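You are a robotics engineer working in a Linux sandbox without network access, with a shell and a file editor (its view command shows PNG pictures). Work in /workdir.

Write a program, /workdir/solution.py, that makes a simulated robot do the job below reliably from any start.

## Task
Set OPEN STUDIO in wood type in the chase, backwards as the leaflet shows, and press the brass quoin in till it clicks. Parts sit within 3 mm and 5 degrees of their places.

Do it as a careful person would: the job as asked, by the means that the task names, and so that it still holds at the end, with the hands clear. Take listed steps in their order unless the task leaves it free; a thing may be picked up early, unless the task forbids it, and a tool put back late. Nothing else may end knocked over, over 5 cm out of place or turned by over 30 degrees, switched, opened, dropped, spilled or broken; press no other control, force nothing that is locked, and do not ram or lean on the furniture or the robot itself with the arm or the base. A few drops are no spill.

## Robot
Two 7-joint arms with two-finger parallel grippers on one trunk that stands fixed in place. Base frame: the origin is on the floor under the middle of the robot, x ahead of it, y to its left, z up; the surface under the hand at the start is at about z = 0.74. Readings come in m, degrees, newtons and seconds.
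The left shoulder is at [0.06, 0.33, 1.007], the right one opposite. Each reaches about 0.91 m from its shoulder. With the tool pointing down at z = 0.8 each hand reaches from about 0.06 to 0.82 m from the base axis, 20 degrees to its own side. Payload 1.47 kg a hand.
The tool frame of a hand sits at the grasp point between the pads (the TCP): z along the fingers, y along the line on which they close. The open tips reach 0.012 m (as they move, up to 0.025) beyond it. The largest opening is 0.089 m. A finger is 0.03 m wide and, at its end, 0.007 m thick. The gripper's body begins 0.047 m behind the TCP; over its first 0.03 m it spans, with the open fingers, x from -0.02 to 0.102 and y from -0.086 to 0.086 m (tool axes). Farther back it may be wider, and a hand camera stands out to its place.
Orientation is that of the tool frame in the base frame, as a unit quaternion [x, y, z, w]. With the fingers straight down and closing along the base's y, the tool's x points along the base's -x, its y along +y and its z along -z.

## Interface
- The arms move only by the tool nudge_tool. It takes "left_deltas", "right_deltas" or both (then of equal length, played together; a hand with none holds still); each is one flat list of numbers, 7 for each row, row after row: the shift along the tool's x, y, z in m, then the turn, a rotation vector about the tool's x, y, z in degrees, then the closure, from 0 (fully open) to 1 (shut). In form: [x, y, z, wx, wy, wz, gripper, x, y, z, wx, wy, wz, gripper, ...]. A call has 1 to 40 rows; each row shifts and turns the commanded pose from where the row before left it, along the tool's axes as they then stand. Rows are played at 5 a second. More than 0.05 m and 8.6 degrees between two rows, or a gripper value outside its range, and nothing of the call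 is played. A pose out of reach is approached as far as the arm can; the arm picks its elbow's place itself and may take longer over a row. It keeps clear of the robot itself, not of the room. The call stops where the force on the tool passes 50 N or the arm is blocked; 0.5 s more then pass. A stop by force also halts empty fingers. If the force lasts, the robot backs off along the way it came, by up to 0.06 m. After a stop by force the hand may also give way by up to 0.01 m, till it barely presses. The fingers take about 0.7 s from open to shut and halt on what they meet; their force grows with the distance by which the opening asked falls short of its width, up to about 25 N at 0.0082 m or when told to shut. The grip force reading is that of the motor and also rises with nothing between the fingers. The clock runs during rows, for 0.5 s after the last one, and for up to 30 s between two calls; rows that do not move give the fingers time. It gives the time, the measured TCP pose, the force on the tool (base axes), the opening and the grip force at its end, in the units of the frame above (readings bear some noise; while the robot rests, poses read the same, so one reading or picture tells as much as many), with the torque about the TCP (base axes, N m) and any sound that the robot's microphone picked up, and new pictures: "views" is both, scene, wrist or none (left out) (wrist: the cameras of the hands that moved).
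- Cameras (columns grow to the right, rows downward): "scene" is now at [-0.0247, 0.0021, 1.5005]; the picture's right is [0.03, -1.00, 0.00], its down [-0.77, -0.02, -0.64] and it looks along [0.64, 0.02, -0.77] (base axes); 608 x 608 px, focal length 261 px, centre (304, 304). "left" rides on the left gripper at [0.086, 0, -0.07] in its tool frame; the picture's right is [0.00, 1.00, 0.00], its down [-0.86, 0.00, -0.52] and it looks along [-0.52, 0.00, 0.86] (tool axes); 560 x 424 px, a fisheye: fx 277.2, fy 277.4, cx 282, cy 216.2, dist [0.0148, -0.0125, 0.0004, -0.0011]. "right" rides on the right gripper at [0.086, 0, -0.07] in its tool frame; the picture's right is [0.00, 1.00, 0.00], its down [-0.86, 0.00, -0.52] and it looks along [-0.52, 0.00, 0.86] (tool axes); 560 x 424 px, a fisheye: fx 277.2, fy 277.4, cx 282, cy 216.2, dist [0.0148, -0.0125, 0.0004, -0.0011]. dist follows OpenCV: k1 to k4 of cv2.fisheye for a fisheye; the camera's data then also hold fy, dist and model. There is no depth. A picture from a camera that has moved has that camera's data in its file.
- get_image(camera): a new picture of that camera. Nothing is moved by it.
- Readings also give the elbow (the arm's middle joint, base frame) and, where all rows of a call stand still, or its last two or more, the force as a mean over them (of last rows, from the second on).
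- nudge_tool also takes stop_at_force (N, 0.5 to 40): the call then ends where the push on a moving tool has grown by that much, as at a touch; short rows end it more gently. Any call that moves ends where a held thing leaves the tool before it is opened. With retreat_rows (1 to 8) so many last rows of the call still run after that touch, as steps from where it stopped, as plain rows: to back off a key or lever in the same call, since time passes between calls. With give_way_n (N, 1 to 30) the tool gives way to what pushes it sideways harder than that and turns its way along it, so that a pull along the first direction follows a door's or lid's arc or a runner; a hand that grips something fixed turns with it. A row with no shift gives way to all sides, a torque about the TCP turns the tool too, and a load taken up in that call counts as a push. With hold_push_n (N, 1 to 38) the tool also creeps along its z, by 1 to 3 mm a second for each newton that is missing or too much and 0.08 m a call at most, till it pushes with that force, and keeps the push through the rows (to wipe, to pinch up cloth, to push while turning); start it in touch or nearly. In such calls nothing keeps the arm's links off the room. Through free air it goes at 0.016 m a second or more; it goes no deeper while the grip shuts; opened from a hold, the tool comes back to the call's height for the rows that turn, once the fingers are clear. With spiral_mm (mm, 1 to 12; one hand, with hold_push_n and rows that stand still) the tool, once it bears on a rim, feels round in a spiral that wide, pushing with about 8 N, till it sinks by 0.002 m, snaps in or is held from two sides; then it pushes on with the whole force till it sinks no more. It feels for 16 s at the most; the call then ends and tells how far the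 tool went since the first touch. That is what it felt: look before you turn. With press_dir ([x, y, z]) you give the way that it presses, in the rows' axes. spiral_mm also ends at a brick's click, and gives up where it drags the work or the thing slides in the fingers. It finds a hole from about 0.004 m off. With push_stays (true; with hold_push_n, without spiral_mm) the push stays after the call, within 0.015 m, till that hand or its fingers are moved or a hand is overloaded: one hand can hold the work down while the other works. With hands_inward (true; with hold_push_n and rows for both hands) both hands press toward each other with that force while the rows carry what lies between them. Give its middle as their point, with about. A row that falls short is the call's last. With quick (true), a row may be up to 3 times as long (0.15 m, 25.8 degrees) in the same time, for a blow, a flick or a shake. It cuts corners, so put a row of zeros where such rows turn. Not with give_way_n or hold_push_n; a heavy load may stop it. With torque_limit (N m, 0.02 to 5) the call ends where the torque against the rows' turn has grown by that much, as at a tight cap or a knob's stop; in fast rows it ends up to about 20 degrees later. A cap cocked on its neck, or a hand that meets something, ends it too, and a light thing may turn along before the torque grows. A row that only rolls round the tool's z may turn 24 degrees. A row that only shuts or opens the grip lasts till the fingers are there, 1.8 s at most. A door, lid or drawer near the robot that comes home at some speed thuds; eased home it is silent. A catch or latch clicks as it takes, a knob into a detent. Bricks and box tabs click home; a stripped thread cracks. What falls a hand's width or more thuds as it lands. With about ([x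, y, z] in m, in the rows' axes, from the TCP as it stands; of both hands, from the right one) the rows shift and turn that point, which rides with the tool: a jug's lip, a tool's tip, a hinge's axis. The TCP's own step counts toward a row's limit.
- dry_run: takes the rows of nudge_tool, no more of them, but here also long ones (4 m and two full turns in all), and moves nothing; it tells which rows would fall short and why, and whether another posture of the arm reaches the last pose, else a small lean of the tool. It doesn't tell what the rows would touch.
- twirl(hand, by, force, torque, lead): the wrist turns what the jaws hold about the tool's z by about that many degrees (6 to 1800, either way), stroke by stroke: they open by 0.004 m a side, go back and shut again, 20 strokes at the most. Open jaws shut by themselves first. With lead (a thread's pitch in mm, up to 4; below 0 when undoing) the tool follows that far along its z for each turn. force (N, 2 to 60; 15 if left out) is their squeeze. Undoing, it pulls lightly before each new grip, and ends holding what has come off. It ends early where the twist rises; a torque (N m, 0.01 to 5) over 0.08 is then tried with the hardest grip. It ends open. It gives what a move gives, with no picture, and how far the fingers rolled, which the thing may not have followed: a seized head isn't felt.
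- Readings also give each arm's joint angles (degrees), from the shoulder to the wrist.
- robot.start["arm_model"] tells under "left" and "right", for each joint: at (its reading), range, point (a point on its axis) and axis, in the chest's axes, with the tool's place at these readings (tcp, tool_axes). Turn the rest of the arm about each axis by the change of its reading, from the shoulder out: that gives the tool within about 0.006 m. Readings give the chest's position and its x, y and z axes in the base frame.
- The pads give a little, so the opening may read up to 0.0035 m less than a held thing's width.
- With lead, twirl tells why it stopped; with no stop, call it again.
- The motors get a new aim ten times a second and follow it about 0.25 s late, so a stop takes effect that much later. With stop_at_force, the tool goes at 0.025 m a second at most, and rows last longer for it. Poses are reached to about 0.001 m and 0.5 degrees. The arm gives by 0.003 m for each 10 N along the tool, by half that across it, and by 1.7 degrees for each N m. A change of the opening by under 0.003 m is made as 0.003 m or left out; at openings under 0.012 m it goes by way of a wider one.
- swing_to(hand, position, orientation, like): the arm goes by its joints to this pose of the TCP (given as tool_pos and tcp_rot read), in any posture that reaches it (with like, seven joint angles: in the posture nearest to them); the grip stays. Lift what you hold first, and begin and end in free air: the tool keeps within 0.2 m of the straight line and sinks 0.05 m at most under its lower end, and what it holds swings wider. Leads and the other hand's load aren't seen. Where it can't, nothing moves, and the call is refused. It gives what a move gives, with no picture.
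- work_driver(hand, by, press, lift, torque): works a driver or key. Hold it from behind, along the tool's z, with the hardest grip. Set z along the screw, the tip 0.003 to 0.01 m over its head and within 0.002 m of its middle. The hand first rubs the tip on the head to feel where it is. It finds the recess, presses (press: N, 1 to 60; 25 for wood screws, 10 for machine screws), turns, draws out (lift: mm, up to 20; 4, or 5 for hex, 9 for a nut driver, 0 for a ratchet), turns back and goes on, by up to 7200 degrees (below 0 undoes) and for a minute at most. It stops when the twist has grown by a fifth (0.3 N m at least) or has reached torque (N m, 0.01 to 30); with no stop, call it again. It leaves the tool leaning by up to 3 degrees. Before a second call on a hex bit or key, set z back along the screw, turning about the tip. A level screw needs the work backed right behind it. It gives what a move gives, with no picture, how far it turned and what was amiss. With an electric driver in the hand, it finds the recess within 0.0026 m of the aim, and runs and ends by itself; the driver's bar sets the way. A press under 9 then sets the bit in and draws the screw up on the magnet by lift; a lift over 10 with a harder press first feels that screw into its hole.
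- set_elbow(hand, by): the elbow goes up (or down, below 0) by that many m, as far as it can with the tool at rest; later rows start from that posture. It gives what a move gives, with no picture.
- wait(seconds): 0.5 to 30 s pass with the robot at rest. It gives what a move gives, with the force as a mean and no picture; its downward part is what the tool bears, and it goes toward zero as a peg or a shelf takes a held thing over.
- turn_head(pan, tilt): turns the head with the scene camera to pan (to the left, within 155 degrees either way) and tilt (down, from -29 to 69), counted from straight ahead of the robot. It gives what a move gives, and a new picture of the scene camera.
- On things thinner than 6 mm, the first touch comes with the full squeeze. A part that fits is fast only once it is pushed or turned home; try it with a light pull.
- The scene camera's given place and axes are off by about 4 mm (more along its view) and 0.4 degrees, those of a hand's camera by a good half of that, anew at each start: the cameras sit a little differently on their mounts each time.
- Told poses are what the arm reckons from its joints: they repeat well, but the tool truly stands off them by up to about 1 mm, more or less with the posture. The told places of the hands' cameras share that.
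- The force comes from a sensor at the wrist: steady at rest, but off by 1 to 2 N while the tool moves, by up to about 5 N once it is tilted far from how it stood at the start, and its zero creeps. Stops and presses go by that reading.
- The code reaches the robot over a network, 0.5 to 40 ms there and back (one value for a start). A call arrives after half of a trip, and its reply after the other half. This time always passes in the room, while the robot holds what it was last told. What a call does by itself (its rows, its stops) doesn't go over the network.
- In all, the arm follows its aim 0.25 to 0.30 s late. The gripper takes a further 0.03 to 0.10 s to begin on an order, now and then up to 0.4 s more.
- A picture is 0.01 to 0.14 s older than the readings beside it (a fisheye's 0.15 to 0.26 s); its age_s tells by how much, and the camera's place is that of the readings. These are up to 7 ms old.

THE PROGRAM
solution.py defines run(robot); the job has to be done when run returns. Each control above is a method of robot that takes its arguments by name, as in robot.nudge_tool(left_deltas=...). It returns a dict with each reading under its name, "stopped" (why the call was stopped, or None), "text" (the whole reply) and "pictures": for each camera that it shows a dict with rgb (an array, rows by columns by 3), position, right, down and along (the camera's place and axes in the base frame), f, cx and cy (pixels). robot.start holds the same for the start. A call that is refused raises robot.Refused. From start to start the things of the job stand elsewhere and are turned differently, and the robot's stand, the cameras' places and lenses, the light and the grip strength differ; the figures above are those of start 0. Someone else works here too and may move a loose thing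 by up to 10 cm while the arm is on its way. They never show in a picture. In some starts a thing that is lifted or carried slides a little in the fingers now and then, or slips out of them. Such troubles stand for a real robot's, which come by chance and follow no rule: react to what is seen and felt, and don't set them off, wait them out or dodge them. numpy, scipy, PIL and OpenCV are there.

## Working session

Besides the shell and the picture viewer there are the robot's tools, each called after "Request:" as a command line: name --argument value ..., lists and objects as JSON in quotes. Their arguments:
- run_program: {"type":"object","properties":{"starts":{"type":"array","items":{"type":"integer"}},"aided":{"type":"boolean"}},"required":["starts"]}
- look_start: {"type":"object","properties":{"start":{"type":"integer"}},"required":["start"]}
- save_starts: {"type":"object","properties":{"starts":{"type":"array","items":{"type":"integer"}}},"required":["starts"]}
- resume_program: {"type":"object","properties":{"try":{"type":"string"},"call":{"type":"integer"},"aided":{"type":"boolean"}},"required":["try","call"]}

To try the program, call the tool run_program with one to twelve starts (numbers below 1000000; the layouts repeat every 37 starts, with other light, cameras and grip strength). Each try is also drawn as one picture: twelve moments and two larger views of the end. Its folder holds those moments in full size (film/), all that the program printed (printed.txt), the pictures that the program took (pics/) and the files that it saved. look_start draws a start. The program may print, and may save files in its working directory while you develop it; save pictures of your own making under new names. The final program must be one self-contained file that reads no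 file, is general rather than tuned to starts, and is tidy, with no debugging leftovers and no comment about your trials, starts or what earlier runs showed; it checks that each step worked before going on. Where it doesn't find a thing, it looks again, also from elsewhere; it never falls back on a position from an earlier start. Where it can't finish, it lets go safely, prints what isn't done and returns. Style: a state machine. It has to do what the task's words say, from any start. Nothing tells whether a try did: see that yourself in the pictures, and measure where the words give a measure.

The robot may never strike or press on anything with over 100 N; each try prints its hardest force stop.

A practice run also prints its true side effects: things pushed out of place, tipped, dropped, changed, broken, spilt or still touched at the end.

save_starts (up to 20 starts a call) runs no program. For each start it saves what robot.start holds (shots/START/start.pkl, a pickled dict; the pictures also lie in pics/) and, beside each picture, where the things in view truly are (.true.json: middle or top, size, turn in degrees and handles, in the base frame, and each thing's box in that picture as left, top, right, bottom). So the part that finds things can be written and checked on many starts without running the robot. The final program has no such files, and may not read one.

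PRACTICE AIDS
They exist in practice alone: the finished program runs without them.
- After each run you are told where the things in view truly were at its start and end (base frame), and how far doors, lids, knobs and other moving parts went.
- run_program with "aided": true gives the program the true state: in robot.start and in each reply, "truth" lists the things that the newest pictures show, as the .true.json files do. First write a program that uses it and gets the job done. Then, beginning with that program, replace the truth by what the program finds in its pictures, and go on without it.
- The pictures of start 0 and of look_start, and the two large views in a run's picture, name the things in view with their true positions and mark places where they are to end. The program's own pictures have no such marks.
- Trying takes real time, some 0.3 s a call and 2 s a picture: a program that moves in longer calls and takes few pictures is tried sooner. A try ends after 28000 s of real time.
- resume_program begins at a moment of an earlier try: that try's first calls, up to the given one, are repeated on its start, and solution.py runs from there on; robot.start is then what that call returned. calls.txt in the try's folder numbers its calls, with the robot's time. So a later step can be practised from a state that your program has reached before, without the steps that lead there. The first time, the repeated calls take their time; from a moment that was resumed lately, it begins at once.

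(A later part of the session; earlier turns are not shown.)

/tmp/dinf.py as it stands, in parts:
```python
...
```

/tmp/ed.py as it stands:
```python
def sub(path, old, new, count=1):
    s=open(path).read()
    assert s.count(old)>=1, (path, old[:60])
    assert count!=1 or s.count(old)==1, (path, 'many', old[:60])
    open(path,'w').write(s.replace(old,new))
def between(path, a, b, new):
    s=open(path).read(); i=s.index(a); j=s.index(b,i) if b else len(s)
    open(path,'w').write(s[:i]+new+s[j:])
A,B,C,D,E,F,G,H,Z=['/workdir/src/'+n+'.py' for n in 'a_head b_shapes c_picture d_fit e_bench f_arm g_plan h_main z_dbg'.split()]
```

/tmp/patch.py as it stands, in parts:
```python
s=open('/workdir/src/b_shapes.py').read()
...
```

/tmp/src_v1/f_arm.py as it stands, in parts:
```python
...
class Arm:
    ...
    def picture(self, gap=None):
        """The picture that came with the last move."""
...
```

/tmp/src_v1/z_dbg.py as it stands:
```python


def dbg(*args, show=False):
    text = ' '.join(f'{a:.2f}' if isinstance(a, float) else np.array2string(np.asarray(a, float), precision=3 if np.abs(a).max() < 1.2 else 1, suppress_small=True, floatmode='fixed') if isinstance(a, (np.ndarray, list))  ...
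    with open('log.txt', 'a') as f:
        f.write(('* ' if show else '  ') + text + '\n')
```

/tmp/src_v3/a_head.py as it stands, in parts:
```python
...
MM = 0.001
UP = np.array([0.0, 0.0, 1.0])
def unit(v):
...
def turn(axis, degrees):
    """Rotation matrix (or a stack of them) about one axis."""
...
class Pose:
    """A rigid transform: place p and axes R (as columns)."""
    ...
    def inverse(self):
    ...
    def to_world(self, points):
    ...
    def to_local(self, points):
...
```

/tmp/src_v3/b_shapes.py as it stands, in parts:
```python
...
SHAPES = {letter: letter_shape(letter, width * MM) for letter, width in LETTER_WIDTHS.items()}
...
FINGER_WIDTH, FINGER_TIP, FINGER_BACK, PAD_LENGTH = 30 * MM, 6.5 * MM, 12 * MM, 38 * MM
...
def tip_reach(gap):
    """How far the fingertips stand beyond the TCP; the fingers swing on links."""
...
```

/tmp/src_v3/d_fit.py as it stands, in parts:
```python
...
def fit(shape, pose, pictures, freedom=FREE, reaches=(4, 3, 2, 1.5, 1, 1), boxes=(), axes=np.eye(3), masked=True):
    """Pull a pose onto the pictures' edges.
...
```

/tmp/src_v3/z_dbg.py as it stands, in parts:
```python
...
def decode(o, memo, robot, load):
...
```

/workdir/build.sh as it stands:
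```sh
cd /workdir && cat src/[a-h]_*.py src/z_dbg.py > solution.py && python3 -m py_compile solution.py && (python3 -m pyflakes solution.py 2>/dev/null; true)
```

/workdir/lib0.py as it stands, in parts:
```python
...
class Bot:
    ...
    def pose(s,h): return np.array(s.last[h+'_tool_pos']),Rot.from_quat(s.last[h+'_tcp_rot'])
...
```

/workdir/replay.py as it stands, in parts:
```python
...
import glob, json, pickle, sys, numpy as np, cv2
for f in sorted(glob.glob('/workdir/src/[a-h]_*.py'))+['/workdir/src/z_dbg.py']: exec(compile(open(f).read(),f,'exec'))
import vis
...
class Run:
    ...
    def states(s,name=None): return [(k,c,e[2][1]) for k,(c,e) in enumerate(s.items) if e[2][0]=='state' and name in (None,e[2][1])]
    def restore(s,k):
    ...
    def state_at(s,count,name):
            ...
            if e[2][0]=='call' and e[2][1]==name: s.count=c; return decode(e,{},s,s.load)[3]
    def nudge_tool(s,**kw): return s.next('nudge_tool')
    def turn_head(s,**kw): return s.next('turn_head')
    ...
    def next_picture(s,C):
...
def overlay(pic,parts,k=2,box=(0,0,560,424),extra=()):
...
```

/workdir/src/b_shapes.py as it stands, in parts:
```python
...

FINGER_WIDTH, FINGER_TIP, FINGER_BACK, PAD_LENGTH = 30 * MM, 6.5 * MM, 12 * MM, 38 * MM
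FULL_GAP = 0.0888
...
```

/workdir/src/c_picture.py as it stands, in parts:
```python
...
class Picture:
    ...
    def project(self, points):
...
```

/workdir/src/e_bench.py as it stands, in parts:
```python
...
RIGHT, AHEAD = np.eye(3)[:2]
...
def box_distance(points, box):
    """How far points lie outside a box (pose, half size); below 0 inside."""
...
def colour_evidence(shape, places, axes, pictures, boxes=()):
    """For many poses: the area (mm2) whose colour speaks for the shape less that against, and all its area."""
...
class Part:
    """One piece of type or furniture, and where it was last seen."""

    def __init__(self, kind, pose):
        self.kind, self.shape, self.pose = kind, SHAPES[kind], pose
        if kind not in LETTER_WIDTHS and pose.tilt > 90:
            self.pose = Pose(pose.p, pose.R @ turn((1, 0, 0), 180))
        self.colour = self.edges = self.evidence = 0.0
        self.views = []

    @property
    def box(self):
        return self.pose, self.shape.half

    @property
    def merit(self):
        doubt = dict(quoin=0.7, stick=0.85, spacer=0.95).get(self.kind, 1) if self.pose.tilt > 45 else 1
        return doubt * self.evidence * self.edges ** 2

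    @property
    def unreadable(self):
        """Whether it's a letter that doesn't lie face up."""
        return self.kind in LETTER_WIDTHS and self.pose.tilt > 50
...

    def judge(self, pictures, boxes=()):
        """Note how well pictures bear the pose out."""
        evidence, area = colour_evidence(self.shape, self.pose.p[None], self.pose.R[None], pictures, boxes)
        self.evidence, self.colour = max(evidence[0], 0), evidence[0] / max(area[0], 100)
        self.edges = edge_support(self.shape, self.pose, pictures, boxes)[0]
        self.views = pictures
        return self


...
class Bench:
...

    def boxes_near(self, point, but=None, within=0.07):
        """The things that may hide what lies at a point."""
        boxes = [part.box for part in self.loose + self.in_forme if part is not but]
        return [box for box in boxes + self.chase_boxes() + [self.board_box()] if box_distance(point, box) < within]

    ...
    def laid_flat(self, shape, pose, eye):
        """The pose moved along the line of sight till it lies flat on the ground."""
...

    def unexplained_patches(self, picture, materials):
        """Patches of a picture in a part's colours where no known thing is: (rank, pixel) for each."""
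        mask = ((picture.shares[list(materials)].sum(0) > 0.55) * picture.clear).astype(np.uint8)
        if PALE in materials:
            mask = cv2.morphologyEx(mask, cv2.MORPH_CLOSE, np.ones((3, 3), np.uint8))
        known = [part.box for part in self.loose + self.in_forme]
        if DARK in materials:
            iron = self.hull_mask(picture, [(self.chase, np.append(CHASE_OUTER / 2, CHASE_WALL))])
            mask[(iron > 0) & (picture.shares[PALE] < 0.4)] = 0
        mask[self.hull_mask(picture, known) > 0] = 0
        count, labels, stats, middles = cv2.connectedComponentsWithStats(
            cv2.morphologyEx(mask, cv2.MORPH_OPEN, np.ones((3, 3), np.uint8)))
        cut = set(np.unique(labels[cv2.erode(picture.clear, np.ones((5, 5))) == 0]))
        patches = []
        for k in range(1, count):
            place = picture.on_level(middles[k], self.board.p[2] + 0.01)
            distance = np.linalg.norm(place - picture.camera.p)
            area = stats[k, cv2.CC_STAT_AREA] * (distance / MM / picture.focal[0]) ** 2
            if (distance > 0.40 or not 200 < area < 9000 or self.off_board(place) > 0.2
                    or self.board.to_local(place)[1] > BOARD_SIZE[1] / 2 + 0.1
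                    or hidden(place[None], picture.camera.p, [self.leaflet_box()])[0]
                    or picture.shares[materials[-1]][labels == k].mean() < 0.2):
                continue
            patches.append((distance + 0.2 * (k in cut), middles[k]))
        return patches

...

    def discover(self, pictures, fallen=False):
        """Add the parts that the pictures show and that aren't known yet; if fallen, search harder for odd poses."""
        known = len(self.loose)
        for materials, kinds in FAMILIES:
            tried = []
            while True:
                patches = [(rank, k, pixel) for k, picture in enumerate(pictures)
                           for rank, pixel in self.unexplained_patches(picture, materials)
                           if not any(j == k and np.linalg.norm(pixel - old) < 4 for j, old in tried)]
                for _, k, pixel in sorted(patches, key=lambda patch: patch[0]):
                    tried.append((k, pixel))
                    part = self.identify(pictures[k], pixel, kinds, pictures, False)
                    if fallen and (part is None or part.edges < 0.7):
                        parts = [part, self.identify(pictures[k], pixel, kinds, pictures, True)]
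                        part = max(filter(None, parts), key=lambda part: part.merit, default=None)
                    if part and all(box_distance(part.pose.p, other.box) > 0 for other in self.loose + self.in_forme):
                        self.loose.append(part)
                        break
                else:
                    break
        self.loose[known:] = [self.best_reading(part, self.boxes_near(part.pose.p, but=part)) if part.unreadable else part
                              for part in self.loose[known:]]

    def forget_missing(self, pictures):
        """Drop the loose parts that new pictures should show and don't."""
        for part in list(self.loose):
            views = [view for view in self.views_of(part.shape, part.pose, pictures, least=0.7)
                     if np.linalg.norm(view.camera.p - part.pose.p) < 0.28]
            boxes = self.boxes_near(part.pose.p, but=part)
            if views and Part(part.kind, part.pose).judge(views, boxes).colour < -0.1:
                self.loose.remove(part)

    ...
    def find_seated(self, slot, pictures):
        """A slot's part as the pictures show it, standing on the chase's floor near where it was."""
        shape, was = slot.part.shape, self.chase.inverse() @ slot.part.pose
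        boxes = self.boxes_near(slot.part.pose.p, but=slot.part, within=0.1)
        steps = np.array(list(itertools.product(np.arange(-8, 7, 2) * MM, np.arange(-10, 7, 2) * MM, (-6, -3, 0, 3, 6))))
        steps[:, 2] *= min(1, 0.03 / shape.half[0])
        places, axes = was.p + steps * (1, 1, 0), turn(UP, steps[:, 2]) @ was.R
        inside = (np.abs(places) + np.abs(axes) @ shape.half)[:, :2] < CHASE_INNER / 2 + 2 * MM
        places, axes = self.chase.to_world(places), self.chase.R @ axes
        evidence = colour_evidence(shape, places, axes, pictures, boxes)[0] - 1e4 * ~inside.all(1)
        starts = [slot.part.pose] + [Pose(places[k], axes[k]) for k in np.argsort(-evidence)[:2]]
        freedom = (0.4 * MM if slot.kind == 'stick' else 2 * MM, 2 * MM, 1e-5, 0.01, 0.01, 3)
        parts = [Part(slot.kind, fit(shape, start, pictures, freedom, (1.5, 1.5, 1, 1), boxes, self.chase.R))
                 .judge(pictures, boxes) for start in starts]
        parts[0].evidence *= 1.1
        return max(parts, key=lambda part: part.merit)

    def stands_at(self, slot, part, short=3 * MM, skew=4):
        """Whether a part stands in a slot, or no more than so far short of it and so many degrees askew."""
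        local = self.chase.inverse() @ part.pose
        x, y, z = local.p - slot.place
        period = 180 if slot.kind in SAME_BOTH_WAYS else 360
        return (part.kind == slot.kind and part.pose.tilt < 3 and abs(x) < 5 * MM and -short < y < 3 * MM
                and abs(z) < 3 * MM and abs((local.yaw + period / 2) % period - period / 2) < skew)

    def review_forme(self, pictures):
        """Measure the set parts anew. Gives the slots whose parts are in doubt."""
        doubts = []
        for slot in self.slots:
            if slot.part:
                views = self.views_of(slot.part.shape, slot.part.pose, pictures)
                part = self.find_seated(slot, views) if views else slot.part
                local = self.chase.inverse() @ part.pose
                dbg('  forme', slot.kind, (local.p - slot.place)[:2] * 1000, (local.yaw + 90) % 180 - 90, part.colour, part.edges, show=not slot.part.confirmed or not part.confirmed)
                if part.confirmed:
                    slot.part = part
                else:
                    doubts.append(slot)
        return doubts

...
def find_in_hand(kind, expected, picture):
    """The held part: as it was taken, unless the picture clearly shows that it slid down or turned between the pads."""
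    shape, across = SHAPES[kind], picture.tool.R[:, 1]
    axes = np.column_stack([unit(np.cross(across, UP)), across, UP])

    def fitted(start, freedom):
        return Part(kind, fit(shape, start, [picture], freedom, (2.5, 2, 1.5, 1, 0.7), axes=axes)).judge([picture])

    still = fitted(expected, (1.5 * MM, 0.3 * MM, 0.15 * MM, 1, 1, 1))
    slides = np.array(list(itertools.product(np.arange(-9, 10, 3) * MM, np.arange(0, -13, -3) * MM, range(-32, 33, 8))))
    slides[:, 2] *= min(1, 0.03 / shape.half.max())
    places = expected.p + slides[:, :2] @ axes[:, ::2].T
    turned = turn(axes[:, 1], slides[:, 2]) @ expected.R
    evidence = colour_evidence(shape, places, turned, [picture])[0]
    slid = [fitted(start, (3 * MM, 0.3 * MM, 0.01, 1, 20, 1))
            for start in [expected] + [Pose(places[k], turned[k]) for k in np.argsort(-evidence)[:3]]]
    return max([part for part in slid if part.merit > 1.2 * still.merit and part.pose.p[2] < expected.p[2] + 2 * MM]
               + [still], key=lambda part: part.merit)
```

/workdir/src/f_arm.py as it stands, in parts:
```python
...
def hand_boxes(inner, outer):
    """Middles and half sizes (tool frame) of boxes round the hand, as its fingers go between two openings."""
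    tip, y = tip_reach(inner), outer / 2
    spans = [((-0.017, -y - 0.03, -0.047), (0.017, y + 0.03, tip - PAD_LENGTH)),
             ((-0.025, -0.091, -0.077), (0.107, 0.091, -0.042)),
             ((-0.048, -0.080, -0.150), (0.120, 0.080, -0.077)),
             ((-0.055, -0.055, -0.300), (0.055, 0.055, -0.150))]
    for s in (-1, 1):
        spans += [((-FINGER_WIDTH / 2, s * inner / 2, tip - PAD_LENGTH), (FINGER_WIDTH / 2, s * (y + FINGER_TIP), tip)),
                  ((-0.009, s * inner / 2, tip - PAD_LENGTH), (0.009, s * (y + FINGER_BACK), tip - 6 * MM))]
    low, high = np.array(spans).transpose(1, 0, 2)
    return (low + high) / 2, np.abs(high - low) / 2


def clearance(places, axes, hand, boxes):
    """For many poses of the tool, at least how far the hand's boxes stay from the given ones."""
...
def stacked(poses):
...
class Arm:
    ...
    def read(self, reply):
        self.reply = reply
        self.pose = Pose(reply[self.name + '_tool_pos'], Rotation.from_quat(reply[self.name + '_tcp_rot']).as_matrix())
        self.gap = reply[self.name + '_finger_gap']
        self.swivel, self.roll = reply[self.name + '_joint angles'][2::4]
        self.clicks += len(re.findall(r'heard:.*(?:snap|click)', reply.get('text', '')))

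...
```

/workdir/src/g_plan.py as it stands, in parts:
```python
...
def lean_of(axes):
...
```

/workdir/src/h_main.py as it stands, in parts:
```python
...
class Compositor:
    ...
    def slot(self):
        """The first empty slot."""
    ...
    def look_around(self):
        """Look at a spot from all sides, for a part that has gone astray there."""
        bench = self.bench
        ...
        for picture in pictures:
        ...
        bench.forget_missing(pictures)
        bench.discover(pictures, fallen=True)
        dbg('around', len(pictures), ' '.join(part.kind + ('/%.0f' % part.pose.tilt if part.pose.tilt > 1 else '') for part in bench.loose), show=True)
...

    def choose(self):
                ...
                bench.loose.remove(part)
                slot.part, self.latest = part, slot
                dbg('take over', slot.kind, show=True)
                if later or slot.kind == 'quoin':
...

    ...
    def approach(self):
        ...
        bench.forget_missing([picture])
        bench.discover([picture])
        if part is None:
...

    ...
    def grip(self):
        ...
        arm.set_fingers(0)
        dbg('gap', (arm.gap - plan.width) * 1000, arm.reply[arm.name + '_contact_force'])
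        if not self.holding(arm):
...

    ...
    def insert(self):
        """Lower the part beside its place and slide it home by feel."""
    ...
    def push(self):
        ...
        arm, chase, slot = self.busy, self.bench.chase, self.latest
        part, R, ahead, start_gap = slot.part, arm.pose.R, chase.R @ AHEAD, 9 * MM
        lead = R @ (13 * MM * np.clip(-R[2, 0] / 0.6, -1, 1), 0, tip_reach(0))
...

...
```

```bash
cd /workdir; cat > /tmp/rel.py <<'EOF'
import sys; sys.path.insert(0,'/workdir')
from replay import *
for n in sys.argv[1:]:
    R=Run(n); out=[]
    for k,c0,nm in R.states('insert'):
        C=R.restore(k); slot=C.slot; ch=C.bench.chase; a=C.plan.arm.name; prev=None
        for c,e in R.items[k+1:]:
            if e[2][0]=='state': break
            _,name,kw,r=decode(e,{},R,lambda n:None)
            if name!='nudge_tool': continue
            if prev and r[a+'_finger_gap']>prev[a+'_finger_gap']+0.002:
                T=Pose(r[a+'_tool_pos'],Rotation.from_quat(r[a+'_tcp_rot']).as_matrix()); g=r[a+'_finger_gap']
                tip=ch.to_local(T.to_world((0,0,tip_reach(g))))
                room=(slot.place[1]+slot.part.shape.half[1] if slot.part else slot.place[1]+SHAPES[slot.kind].half[1])-tip[1]-g/2
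                F=(np.array(r[a+'_contact_force'])-C.plan.arm.reply[a+'_contact_force'])@ch.R
                out.append((C.bench.slots.index(slot),slot.kind,tip[2]*1000,room*1000,F[1],F[2],lean_of(T.R))); break
            prev=r
    print(n,' '.join('%s z%.0f r%.1f F%.1f%s|'%(o[1][:2],o[2],o[3],o[4],' L%.0f'%o[6] if o[6]>3 else '') for o in out if o[1] not in('stick','quoin')))
EOF
python3 /tmp/rel.py 012_start1 012_start7 012_start10 012_start11 012_start13 012_start14 012_start15
```

```text
012_start1 sp z13 r13.7 F0.1| O z9 r14.1 F0.4| P z7 r13.8 F0.0| E z5 r12.8 F-0.2| N z9 r13.8 F0.2| sp z13 r13.9 F0.5| S z5 r14.4 F-1.3| T z7 r14.3 F0.0| U z5 r14.4 F-1.6| D z7 r14.0 F-2.2| I z7 r14.2 F-2.0| O z13 r14.6 F0.3|
012_start7 sp z8 r13.6 F0.3| O z9 r13.6 F-0.2| P z7 r13.0 F-0.1| E z7 r13.9 F-0.3| N z7 r13.6 F0.3| sp z13 r13.3 F0.2| S z6 r14.8 F-2.4| T z7 r14.6 F-2.0| U z6 r14.5 F-2.2| D z6 r13.8 F-2.0| I z9 r14.6 F-1.8 L3| O z11 r13.6 F-0.2 L8|
012_start10 sp z6 r14.2 F-0.1| O z8 r14.0 F-0.3| P z7 r13.3 F-0.4| E z6 r13.5 F0.2| N z7 r14.2 F0.1| sp z12 r13.7 F-0.1| S z16 r14.4 F0.1| T z8 r14.4 F-2.1 L8| U z6 r14.2 F-0.5| D z6 r14.0 F-2.3| I z7 r14.0 F-1.4| O z11 r13.6 F-0.3 L7|
012_start11 sp z11 r14.4 F0.0 L29| O z10 r13.4 F0.1 L14| P z13 r12.7 F-0.1 L30| E z7 r13.2 F0.1| N z7 r13.6 F-0.1| sp z12 r13.8 F-0.0| S z10 r13.1 F-0.1 L7| T z16 r13.7 F-0.1| U z7 r14.0 F-2.3| D z11 r13.9 F-2.0 L28| I z8 r14.1 F-1.4| O z13 r13.3 F-0.3|
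012_start13 sp z4 r13.5 F0.0| O z8 r13.8 F-0.1| P z7 r13.1 F-0.0| E z8 r14.1 F0.4| N z8 r13.4 F-0.2| sp z13 r13.3 F0.2| S z6 r13.8 F-0.8| T z6 r13.6 F-1.5| U z11 r14.0 F-1.7 L22| D z10 r14.8 F-1.5| I z7 r13.7 F-2.1| O z13 r13.7 F-0.0|
012_start14 sp z6 r13.4 F-0.1| O z7 r13.4 F-0.0| P z5 r13.4 F0.0| E z6 r13.1 F-0.0| N z8 r13.6 F0.3| sp z13 r13.7 F-0.0| S z7 r14.1 F-2.2| T z6 r14.4 F-1.6| U z7 r14.6 F-1.9 L7| D z6 r13.9 F-2.4|
012_start15 sp z6 r13.7 F-0.3| O z9 r14.2 F-0.0| P z8 r13.6 F0.0| E z7 r12.6 F-0.2| N z8 r14.1 F0.1| sp z14 r14.1 F0.1| S z6 r14.3 F-2.0 L8| T z6 r15.0 F-2.1| U z10 r13.5 F0.2 L8| D z6 r14.2 F-1.5| I z9 r14.1 F-2.1 L20| O z13 r13.1 F-0.2|
```

```bash
cd /workdir; cat > /tmp/fv.py <<'EOF'
import sys; sys.path.insert(0,'/workdir')
from replay import *
R=Run('012_start14'); C=R.restore(R.states('approach')[8][0]); pic=R.next_picture(C); arm=C.plan.arm
k=3; x0,y0=280,150
im=cv2.resize(np.clip(pic.rgb[y0:400,x0:560].astype(float)**0.6*9,0,255).astype(np.uint8),None,fx=k,fy=k,interpolation=cv2.INTER_CUBIC)
g=arm.gap; z=tip_reach(g); print(g)
for xx,col in ((0.009,(255,0,0)),(0.0,(0,255,0))):
  for t in (12,15,18):
    for h in range(0,40,5):
        u,v=(pic.project(pic.tool.to_world([xx,g/2+t*MM,z-h*MM]))-(x0,y0)+0.5)*k; cv2.circle(im,(int(u),int(v)),2,col,-1)
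cv2.imwrite('/tmp/o.png',im[:,:,::-1])
EOF
python3 /tmp/fv.py
```

```text
0.0281
```

View /tmp/o.png

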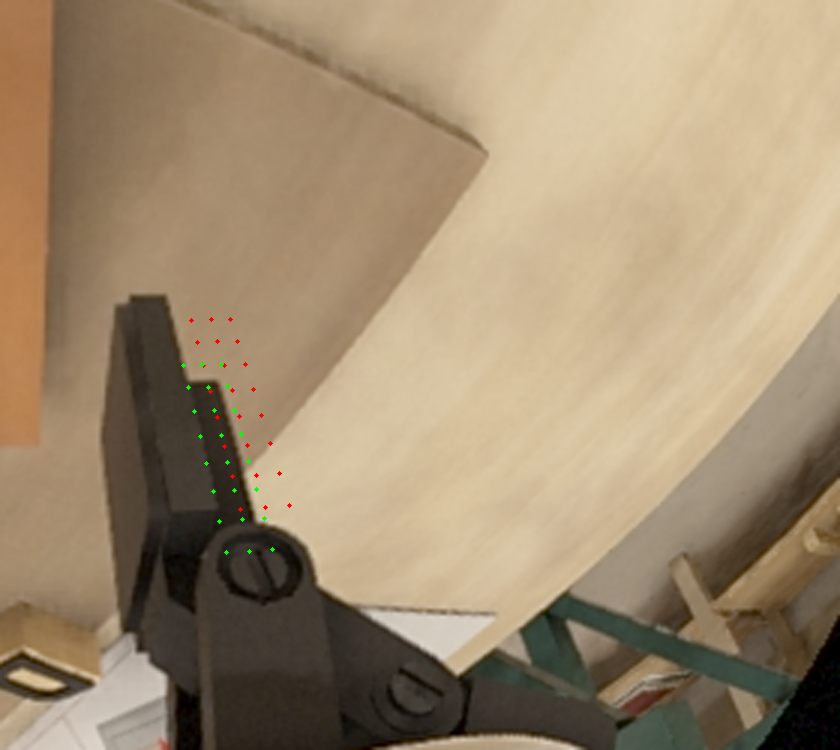

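```bash
cd /workdir; python3 /tmp/dinf.py 012_start12 2>&1 | head -8; cat > /tmp/ph.py <<'EOF'
import sys; sys.path.insert(0,'/workdir')
from replay import *
R=Run('012_start1'); k=R.states('look_around')[-1][0]; k2=[x for x,c,n in R.states('choose') if x>k][0]
C=R.restore(k2); b=C.bench
for p in b.loose: print(p.kind,b.chase.to_local(p.pose.p)*1000,round(p.pose.tilt),round(p.colour,2),round(p.edges,2),round(p.evidence))
ims=[overlay(b.loose[0].views[0],b.loose,1)]
R=Run('012_start15')
for k,c,n in R.states('carry')[-3:]:
    C=R.restore(k); pic=R.next_picture(C); a=C.plan.arm
    p=find_in_hand('quoin',a.pose@C.held,pic)
    ims.append(cv2.resize(overlay(pic,[p],2,(140,130,420,342),[(p.shape,a.pose@C.held)]),(560,424)))
cv2.imwrite('/tmp/o.png',np.vstack([np.hstack(ims[:2]),np.hstack(ims[2:])])[:,:,::-1])
EOF
python3 /tmp/ph.py
```

```text
218 D grip [-4.24  0.04 17.58] [ 0.22  0.79 -0.14] plan [-4.   -0.   17.96] [ 0. -0.  0.]
0.8 [('loose', 'spacer', np.float64(-3.0)), ('chase', 3, np.float64(1.8)), ('set', 'stick', np.float64(2.8))]
3 [('loose', 'spacer', np.float64(-3.0)), ('chase', 3, np.float64(4.0)), ('set', 'stick', np.float64(2.8))]
5 [('loose', 'spacer', np.float64(-3.0)), ('set', 'stick', np.float64(2.8))]
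N [-544.43 -296.02   -0.09] 90 0.77 0.63 705
I [-512.32 -206.63    2.95] 108 0.38 0.58 241
O [-544.38 -277.16   -4.59] 180 0.47 0.6 590
quoin [ -0.03 -56.94  11.97] 1 0.3 0.59 403
```

View /tmp/o.png

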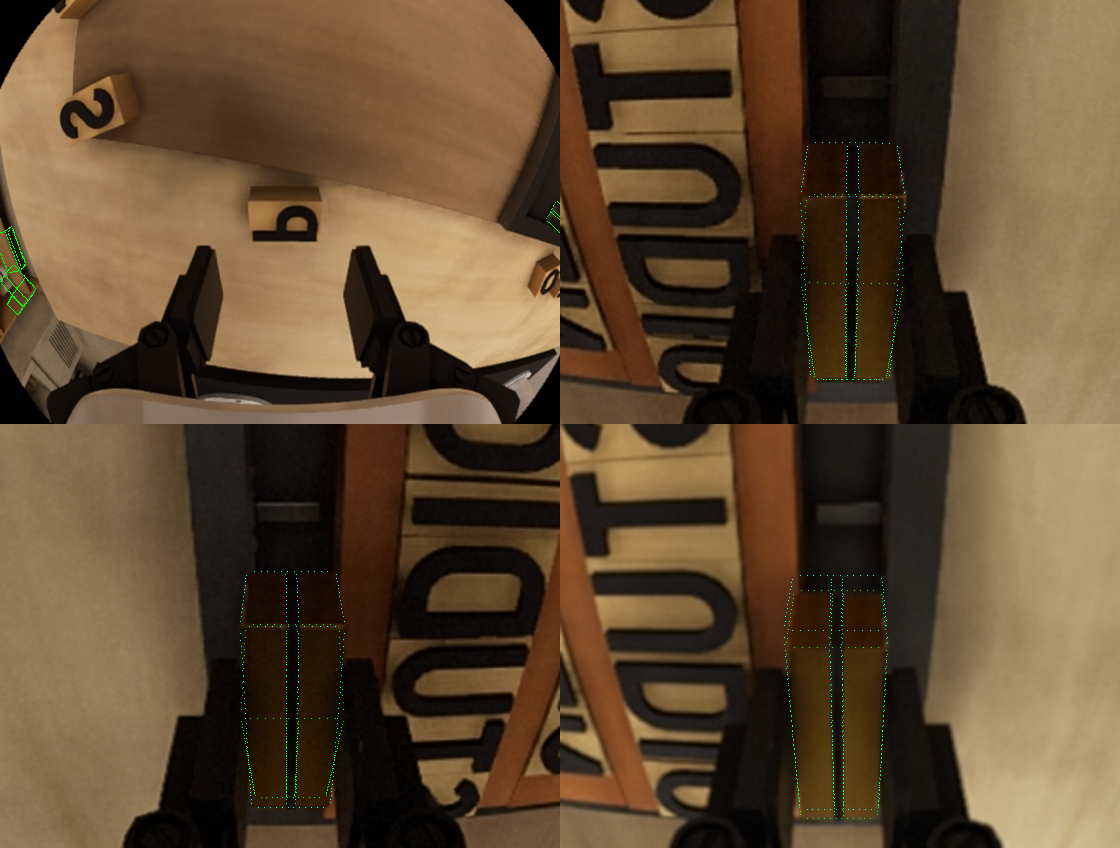

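```bash
cd /workdir; cat > /tmp/ph2.py <<'EOF'
import sys; sys.path.insert(0,'/workdir')
from replay import *
R=Run('012_start12'); C=R.state_at(218,'insert'); b=C.bench
for p in b.loose: print(p.kind,b.chase.to_local(p.pose.p)*1000,round(p.pose.tilt),round(p.colour,2),round(p.edges,2),round(p.evidence),[round(np.linalg.norm(v.camera.p-p.pose.p),2) for v in p.views])
EOF
python3 /tmp/ph2.py; cat > /tmp/ih.py <<'EOF'
import sys; sys.path.insert(0,'/workdir')
from replay import *
import replay
def cands(kind, expected, picture):
    shape, across = SHAPES[kind], picture.tool.R[:, 1]
    axes = np.column_stack([unit(np.cross(across, UP)), across, UP])
    def fitted(start, freedom):
        return Part(kind, fit(shape, start, [picture], freedom, (2.5, 2, 1.5, 1, 0.7), axes=axes)).judge([picture])
    still = fitted(expected, (1.5 * MM, 0.3 * MM, 0.15 * MM, 1, 1, 1))
    slides = np.array(list(itertools.product(np.arange(-9, 10, 3) * MM, np.arange(0, -13, -3) * MM, range(-32, 33, 8))))
    slides[:, 2] *= min(1, 0.03 / shape.half.max())
    places = expected.p + slides[:, :2] @ axes[:, ::2].T
    turned = turn(axes[:, 1], slides[:, 2]) @ expected.R
    evidence = colour_evidence(shape, places, turned, [picture])[0]
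    slid = [fitted(start, (3 * MM, 0.3 * MM, 0.01, 1, 20, 1)) for start in [expected] + [Pose(places[k], turned[k]) for k in np.argsort(-evidence)[:3]]]
    return still,slid
for n in sys.argv[1:]:
    R=Run(n)
    for k,c,nm in R.states('carry'):
        C=R.restore(k)
        nxt=[x for x,_,_ in R.states() if x>k][0]
        pic=R.next_picture(C)
        if R.at>nxt: continue
        a=C.plan.arm; ex=a.pose@C.held
        still,slid=cands(C.slot.kind,ex,pic); s=max(slid,key=lambda p:p.merit)
        def d(p):
            ch=ex.inverse()@p.pose; return '[%.1f %.1f r%.0f] c%.2f e%.2f'%(ch.p[0]*1000,ch.p[2]*1000,Rotation.from_matrix(ch.R).as_rotvec(degrees=True)[1],p.colour,p.edges)
        if s.merit>1.1*still.merit or np.linalg.norm(still.pose.p-ex.p)>1.5*MM or still.edges<0.6: print(n,c,C.slot.kind,'still',d(still),'slid',d(s),'ratio %.2f'%(s.merit/max(still.merit,1)))
EOF
python3 /tmp/ih.py 012_start15 012_start7 012_start14 012_start1 012_start10 012_start11 012_start12 012_start13 010_start0 010_start5 010_start8 010_start9 009_start14
```

```text
O [-200.46 -106.95    0.78] 25 0.57 0.75 799 [np.float64(0.24), np.float64(0.26), np.float64(0.3), np.float64(0.36)]
I [147.44  38.45   7.52] 0 0.46 0.71 389 [np.float64(0.23), np.float64(0.24), np.float64(0.29), np.float64(0.3)]
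stick [ 25.86 182.53   5.04] 0 0.8 0.86 2528 [np.float64(0.28), np.float64(0.32), np.float64(0.33), np.float64(0.39)]
quoin [ 198.75 -126.32   -5.  ] 0 0.62 0.56 913 [np.float64(0.24), np.float64(0.28), np.float64(0.37)]
spacer [-55.69   8.35   8.83] 84 0.93 0.94 643 [np.float64(0.32)]
012_start15 77 E still [0.3 -0.0 r1] c0.66 e0.53 slid [0.6 -0.3 r1] c0.65 e0.54 ratio 0.99
012_start15 94 N still [0.1 -0.0 r-1] c0.52 e0.55 slid [0.2 0.1 r-1] c0.53 e0.55 ratio 1.01
012_start15 198 U still [0.7 -0.1 r-0] c0.41 e0.54 slid [0.3 -0.5 r-0] c0.41 e0.56 ratio 1.07
012_start15 217 D still [-0.3 0.1 r-1] c0.53 e0.64 slid [0.4 1.1 r-1] c0.52 e0.70 ratio 1.14
012_start15 236 I still [-0.8 0.0 r0] c0.60 e0.52 slid [6.5 4.7 r-3] c0.63 e0.61 ratio 1.42
012_start15 280 stick still [0.1 0.0 r0] c0.61 e0.88 slid [-1.8 0.6 r1] c0.76 e0.90 ratio 1.30
012_start15 297 quoin still [0.1 -0.0 r0] c0.54 e0.67 slid [-10.0 -0.1 r-18] c0.95 e0.69 ratio 1.46
012_start15 307 quoin still [-0.1 -0.0 r-1] c0.32 e0.65 slid [5.5 3.0 r25] c0.72 e0.59 ratio 1.29
012_start15 318 quoin still [-4.1 -0.0 r-0] c0.89 e0.67 slid [-5.5 -1.5 r1] c0.89 e0.71 ratio 1.12
012_start7 21 spacer still [2.2 -0.0 r-1] c0.85 e0.56 slid [-0.7 -3.1 r-2] c0.86 e0.83 ratio 2.17Traceback (most recent call last):
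  File "/tmp/ih.py", line 22, in <module>
    pic=R.next_picture(C)
  File "/workdir/replay.py", line 43, in next_picture
    return C.photo(arm,C.plan.width if C.held else None)
           ~~~~~~~^^^^^^^^^^^^^^^^^^^^^^^^^^^^^^^^^^^^^^
  File "/workdir/src/h_main.py", line 94, in photo
    picture = HandPicture(*arm.shot(), gap or arm.gap, arm.mount)
                           ~~~~~~~~^^
  File "/workdir/src/f_arm.py", line 198, in shot
    return self.reply['pictures'][self.name], self.pose
           ~~~~~~~~~~~~~~~~~~~~~~^^^^^^^^^^^
KeyError: 'right'
```

```bash
cd /workdir; cat > /tmp/e2.py <<'EOF'
import sys; sys.path.insert(0,'/tmp')
from ed import *
sub(B,"PAD_LENGTH = 30 * MM, 6.5 * MM, 12 * MM, 38 * MM","PAD_LENGTH = 30 * MM, 6.5 * MM, 14.5 * MM, 38 * MM")
sub(F,"((-0.009, s * inner / 2, tip - PAD_LENGTH), (0.009, s * (y + FINGER_BACK), tip - 6 * MM))]","((-0.008, s * inner / 2, tip - PAD_LENGTH), (0.008, s * (y + FINGER_BACK), tip - 7 * MM))]")
sub(E,'''    def judge(self, pictures, boxes=()):''','''    @property
    def belied(self):
        return self.colour + 2 * self.edges < 1

    def judge(self, pictures, boxes=()):''')
sub(E,'''                if part.confirmed:
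                    slot.part = part
                else:
                    doubts.append(slot)
''','''                if part.belied:
                    doubts.append(slot)
                elif part.confirmed or not slot.part.confirmed:
                    slot.part = part
''')
sub(E,"show=not slot.part.confirmed or not part.confirmed)","show=not part.confirmed)")
sub(E,"    def boxes_near(self,",'''    def clashes(self, shape, places, axes, but=None):
        """For many poses of a part, whether it would reach well into one that is set."""
        boxes = [part.box for part in self.in_forme if part is not but]
        return clearance(places, axes, (np.zeros((1, 3)), shape.half[None]), boxes) < -3 * MM

    def boxes_near(self,''')
sub(E,'''        evidence = colour_evidence(shape, places, axes, pictures, boxes)[0] - 1e4 * ~inside.all(1)
''','''        possible = inside.all(1) & ~self.clashes(shape, places, axes, but=slot.part)
        evidence = colour_evidence(shape, places, axes, pictures, boxes)[0] - 1e4 * ~possible
''')
sub(E,"def unexplained_patches(self, picture, materials):","def unexplained_patches(self, picture, materials, within):")
sub(E,"if (distance > 0.40 or not","if (distance > within or not")
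sub(E,'''    def discover(self, pictures, fallen=False):
        """Add the parts that the pictures show and that aren't known yet; if fallen, search harder for odd poses."""''',
'''    def discover(self, pictures, within=0.4, fallen=False):
        """Add the unknown parts that lie within a range of the cameras; if fallen, search harder for odd poses."""''')
sub(E,"self.unexplained_patches(picture, materials)","self.unexplained_patches(picture, materials, within)")
sub(E,'''                    if part and all(box_distance(part.pose.p, other.box) > 0 for other in self.loose + self.in_forme):
''','''                    if (part and all(box_distance(part.pose.p, other.box) > 0 for other in self.loose)
                            and not self.clashes(part.shape, *stacked([part.pose]))[0]):
''')
sub(E,"np.linalg.norm(view.camera.p - part.pose.p) < 0.28]","np.linalg.norm(view.camera.p - part.pose.p) < 0.26]")
sub(H,"bench.discover(pictures, fallen=True)","bench.discover(pictures, within=0.3, fallen=True)")
sub(H,"bench.discover([picture])","bench.discover([picture], within=0.26)")
sub(E,"part.pose.tilt < 3 and abs(x) < 5 * MM","part.pose.tilt < 6 and abs(x) < 5 * MM")
between(E,"    return max([part for part in slid","",'''    slid = [part for part in slid if part.merit > 1.2 * still.merit and part.edges > still.edges + 0.06
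            and part.pose.p[2] < expected.p[2] + 2 * MM]
    return max(slid + [still], key=lambda part: part.merit)
''')
sub(H,"chase.R @ AHEAD, 9 * MM","chase.R @ AHEAD, 11 * MM")
sub(H,"                slot.part, self.latest = part, slot\n","                part.pose = bench.laid_flat(part.shape, part.pose, part.pose.p + UP)\n                slot.part, self.latest = part, slot\n")
EOF
python3 /tmp/e2.py && sh build.sh; for s in 1 11; do python3 /tmp/plan.py $s 2>&1 | tail -19; done
```

```text
P:0.77 O:0.76 S:0.75 N:0.71 E:0.70 I:0.71 T:0.71 U:0.72 O:0.78 D:0.74 spacer/90:0.84 stick:0.81 stick:0.89 spacer:0.86 quoin:0.61 25s
start 1 True [-0.22 -0.25] 0.7553584072832027 [65.11  0.04 -4.01] 15
  spacer left  cost 2.5 n 8 at [0.66 0.07] tip [-8.   0.   0.5] ang [-85.  -0.  -0.] open 7 drop 0.8 t 1.0 
  O      left  cost 0.1 n 16 at [0.49 0.23] tip [-2.   0.  -4.5] ang [-166.    0.   -0.] open 14 drop 0.8 t 2.1 
  P      left  cost 0.8 n 3 at [0.43 0.34] tip [-4.  0. -6.] ang [-168.    0.   -0.] open 14 drop 0.8 t 1.0 
  E      left  cost 0.2 n 4 at [ 0.41 -0.13] tip [-8.  0. -6.] ang [-107.    0.   -0.] open 14 drop 0.8 t 1.1 
  N      left  cost 0.1 n 4 at [0.56 0.48] tip [-2.   0.  -4.5] ang [-51.   0.   0.] open 14 drop 0.8 t 0.9 
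  spacer left  cost 10.8 n 12 at [ 0.43 -0.3 ] tip [2. 0. 5.] ang [-24.  15.  -0.] open 14 drop -1.0 t 3.6 ('REST', array([ 0.36, -0.16]), 20, array([ 50., -55.,  -0.]))
  spacer left  cost 1.5 n 8 at [ 0.36 -0.16] tip [-8.   0.   0.5] ang [50. -0.  0.] open 14 drop 2.0 t 1.2 
  stick  right cost 2.2 n 12 at [ 0.63 -0.28] tip [0.  0.  3.5] ang [-70.  -0.   0.] open 14 drop 12.2 t 2.8 
  S      left  cost 0.5 n 2 at [0.48 0.45] tip [ 0.  0. -0.] ang [-157.   -0.    0.] open 14 drop 1.4 t 1.4 
  T      right cost 0.8 n 4 at [ 0.59 -0.1 ] tip [-4.   0.  -1.5] ang [-126.   -0.    0.] open 14 drop 2.6 t 1.6 
  U      right cost 0.8 n 4 at [ 0.46 -0.21] tip [-4.   0.  -1.5] ang [-73.  -0.  -0.] open 14 drop 2.6 t 1.7 
  D      left  cost 0.9 n 2 at [0.7  0.35] tip [-4.   0.  -1.5] ang [-35.   0.  -0.] open 14 drop 2.6 t 0.5 
  I      left  cost 1.6 n 8 at [ 0.4  -0.05] tip [-12.    0.   -1.5] ang [17. -0.  0.] open 14 drop 2.6 t 3.1 
  O      left  cost 0.7 n 8 at [0.41 0.03] tip [ 2.   0.  -1.5] ang [119.  -0.  -0.] open 14 drop 2.6 t 1.9 
  stick  left  cost 2.2 n 4 at [0.67 0.22] tip [0.  0.  3.5] ang [-77.   0.   0.] open 14 drop 12.2 t 1.6 
  quoin  right cost 2.2 n 4 at [ 0.7  -0.12] tip [0. 0. 4.] ang [41. -0.  0.] open 14 drop 4.6 t 2.1 
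I:0.75 T:0.67 U:0.73 E:0.68 N:0.60 D/35:0.62 S:0.70 O:0.65 O:0.69 P:0.61 spacer:0.76 spacer:0.82 stick:0.78 stick:0.79 quoin:0.57 26s
start 11 True [-0.46 -0.7 ] 0.7552854631458551 [64.18  0.98 -4.  ] 15
  spacer right cost 2.2 n 12 at [0.62 0.21] tip [4. 0. 2.] ang [-108.  -30.   -0.] open 14 drop 0.8 t 1.1 
  O      right cost 1.1 n 6 at [ 0.73 -0.05] tip [ 2.  0. -3.] ang [-176.  -15.   -0.] open 14 drop 0.8 t 0.5 
  P      left  cost 4.0 n 2 at [0.77 0.04] tip [-2.  0. -0.] ang [ 99. -30.  -0.] open 14 drop 0.8 t 0.2 
  E      right cost 0.1 n 2 at [ 0.54 -0.53] tip [-6.  0. -6.] ang [-134.    0.    0.] open 14 drop 0.8 t 0.6 
  N      right cost 0.1 n 8 at [ 0.45 -0.07] tip [-2.   0.  -4.5] ang [-172.    0.    0.] open 14 drop 0.8 t 1.7 
  spacer right cost 6.9 n 8 at [ 0.47 -0.34] tip [ 0.  0. -4.] ang [-173.   -0.    0.] open 14 drop -1.0 t 2.8 ('REST', array([ 0.41, -0.26]), 0, array([180.,  -0.,   0.]))
  spacer right cost 1.5 n 8 at [ 0.41 -0.26] tip [-8.   0.   0.5] ang [-90.  -0.   0.] open 14 drop 2.0 t 1.0 
  stick  right cost 2.2 n 10 at [ 0.6  -0.42] tip [0.  0.  3.5] ang [169.  -0.   0.] open 14 drop 12.2 t 1.1 
  S      right cost 1.3 n 6 at [0.54 0.18] tip [2. 0. 0.] ang [-132.   -8.   -0.] open 14 drop 2.6 t 1.3 
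  T      right cost 2.4 n 2 at [ 0.48 -0.39] tip [-4.  0.  3.] ang [-76.   0.   0.] open 14 drop 0.8 t 0.4 
  U      right cost 2.4 n 2 at [ 0.47 -0.55] tip [-4.  0.  3.] ang [125.   0.  -0.] open 14 drop 0.8 t 0.3 
  D      right cost 3.1 n 4 at [0.49 0.01] tip [-12.    0.    1.5] ang [163. -28.  -0.] open 14 drop 0.8 t 0.7 
  I      right cost 1.6 n 2 at [ 0.67 -0.52] tip [-12.    0.   -1.5] ang [166.   0.  -0.] open 14 drop 2.6 t 0.6 
  O      right cost 8.0 n 4 at [ 0.79 -0.4 ] tip [ 0. -6.  0.] ang [165. -30.  -0.] open 14 drop -1.0 t 3.3 ('REST', array([ 0.65, -0.41]), 0, array([160., -30.,   0.]))
  O      right cost 0.7 n 4 at [ 0.65 -0.41] tip [-2.   0.  -1.5] ang [-110.   -0.    0.] open 14 drop 2.6 t 1.5 
  stick  left  cost 3.4 n 4 at [0.71 0.16] tip [0.  0.  3.5] ang [-97.  -0.  -0.] open 14 drop 12.2 t 0.9 
  quoin  right cost 1.4 n 4 at [ 0.71 -0.32] tip [0. 0. 4.] ang [-37.  -0.   0.] open 14 drop 4.6 t 3.4 
```

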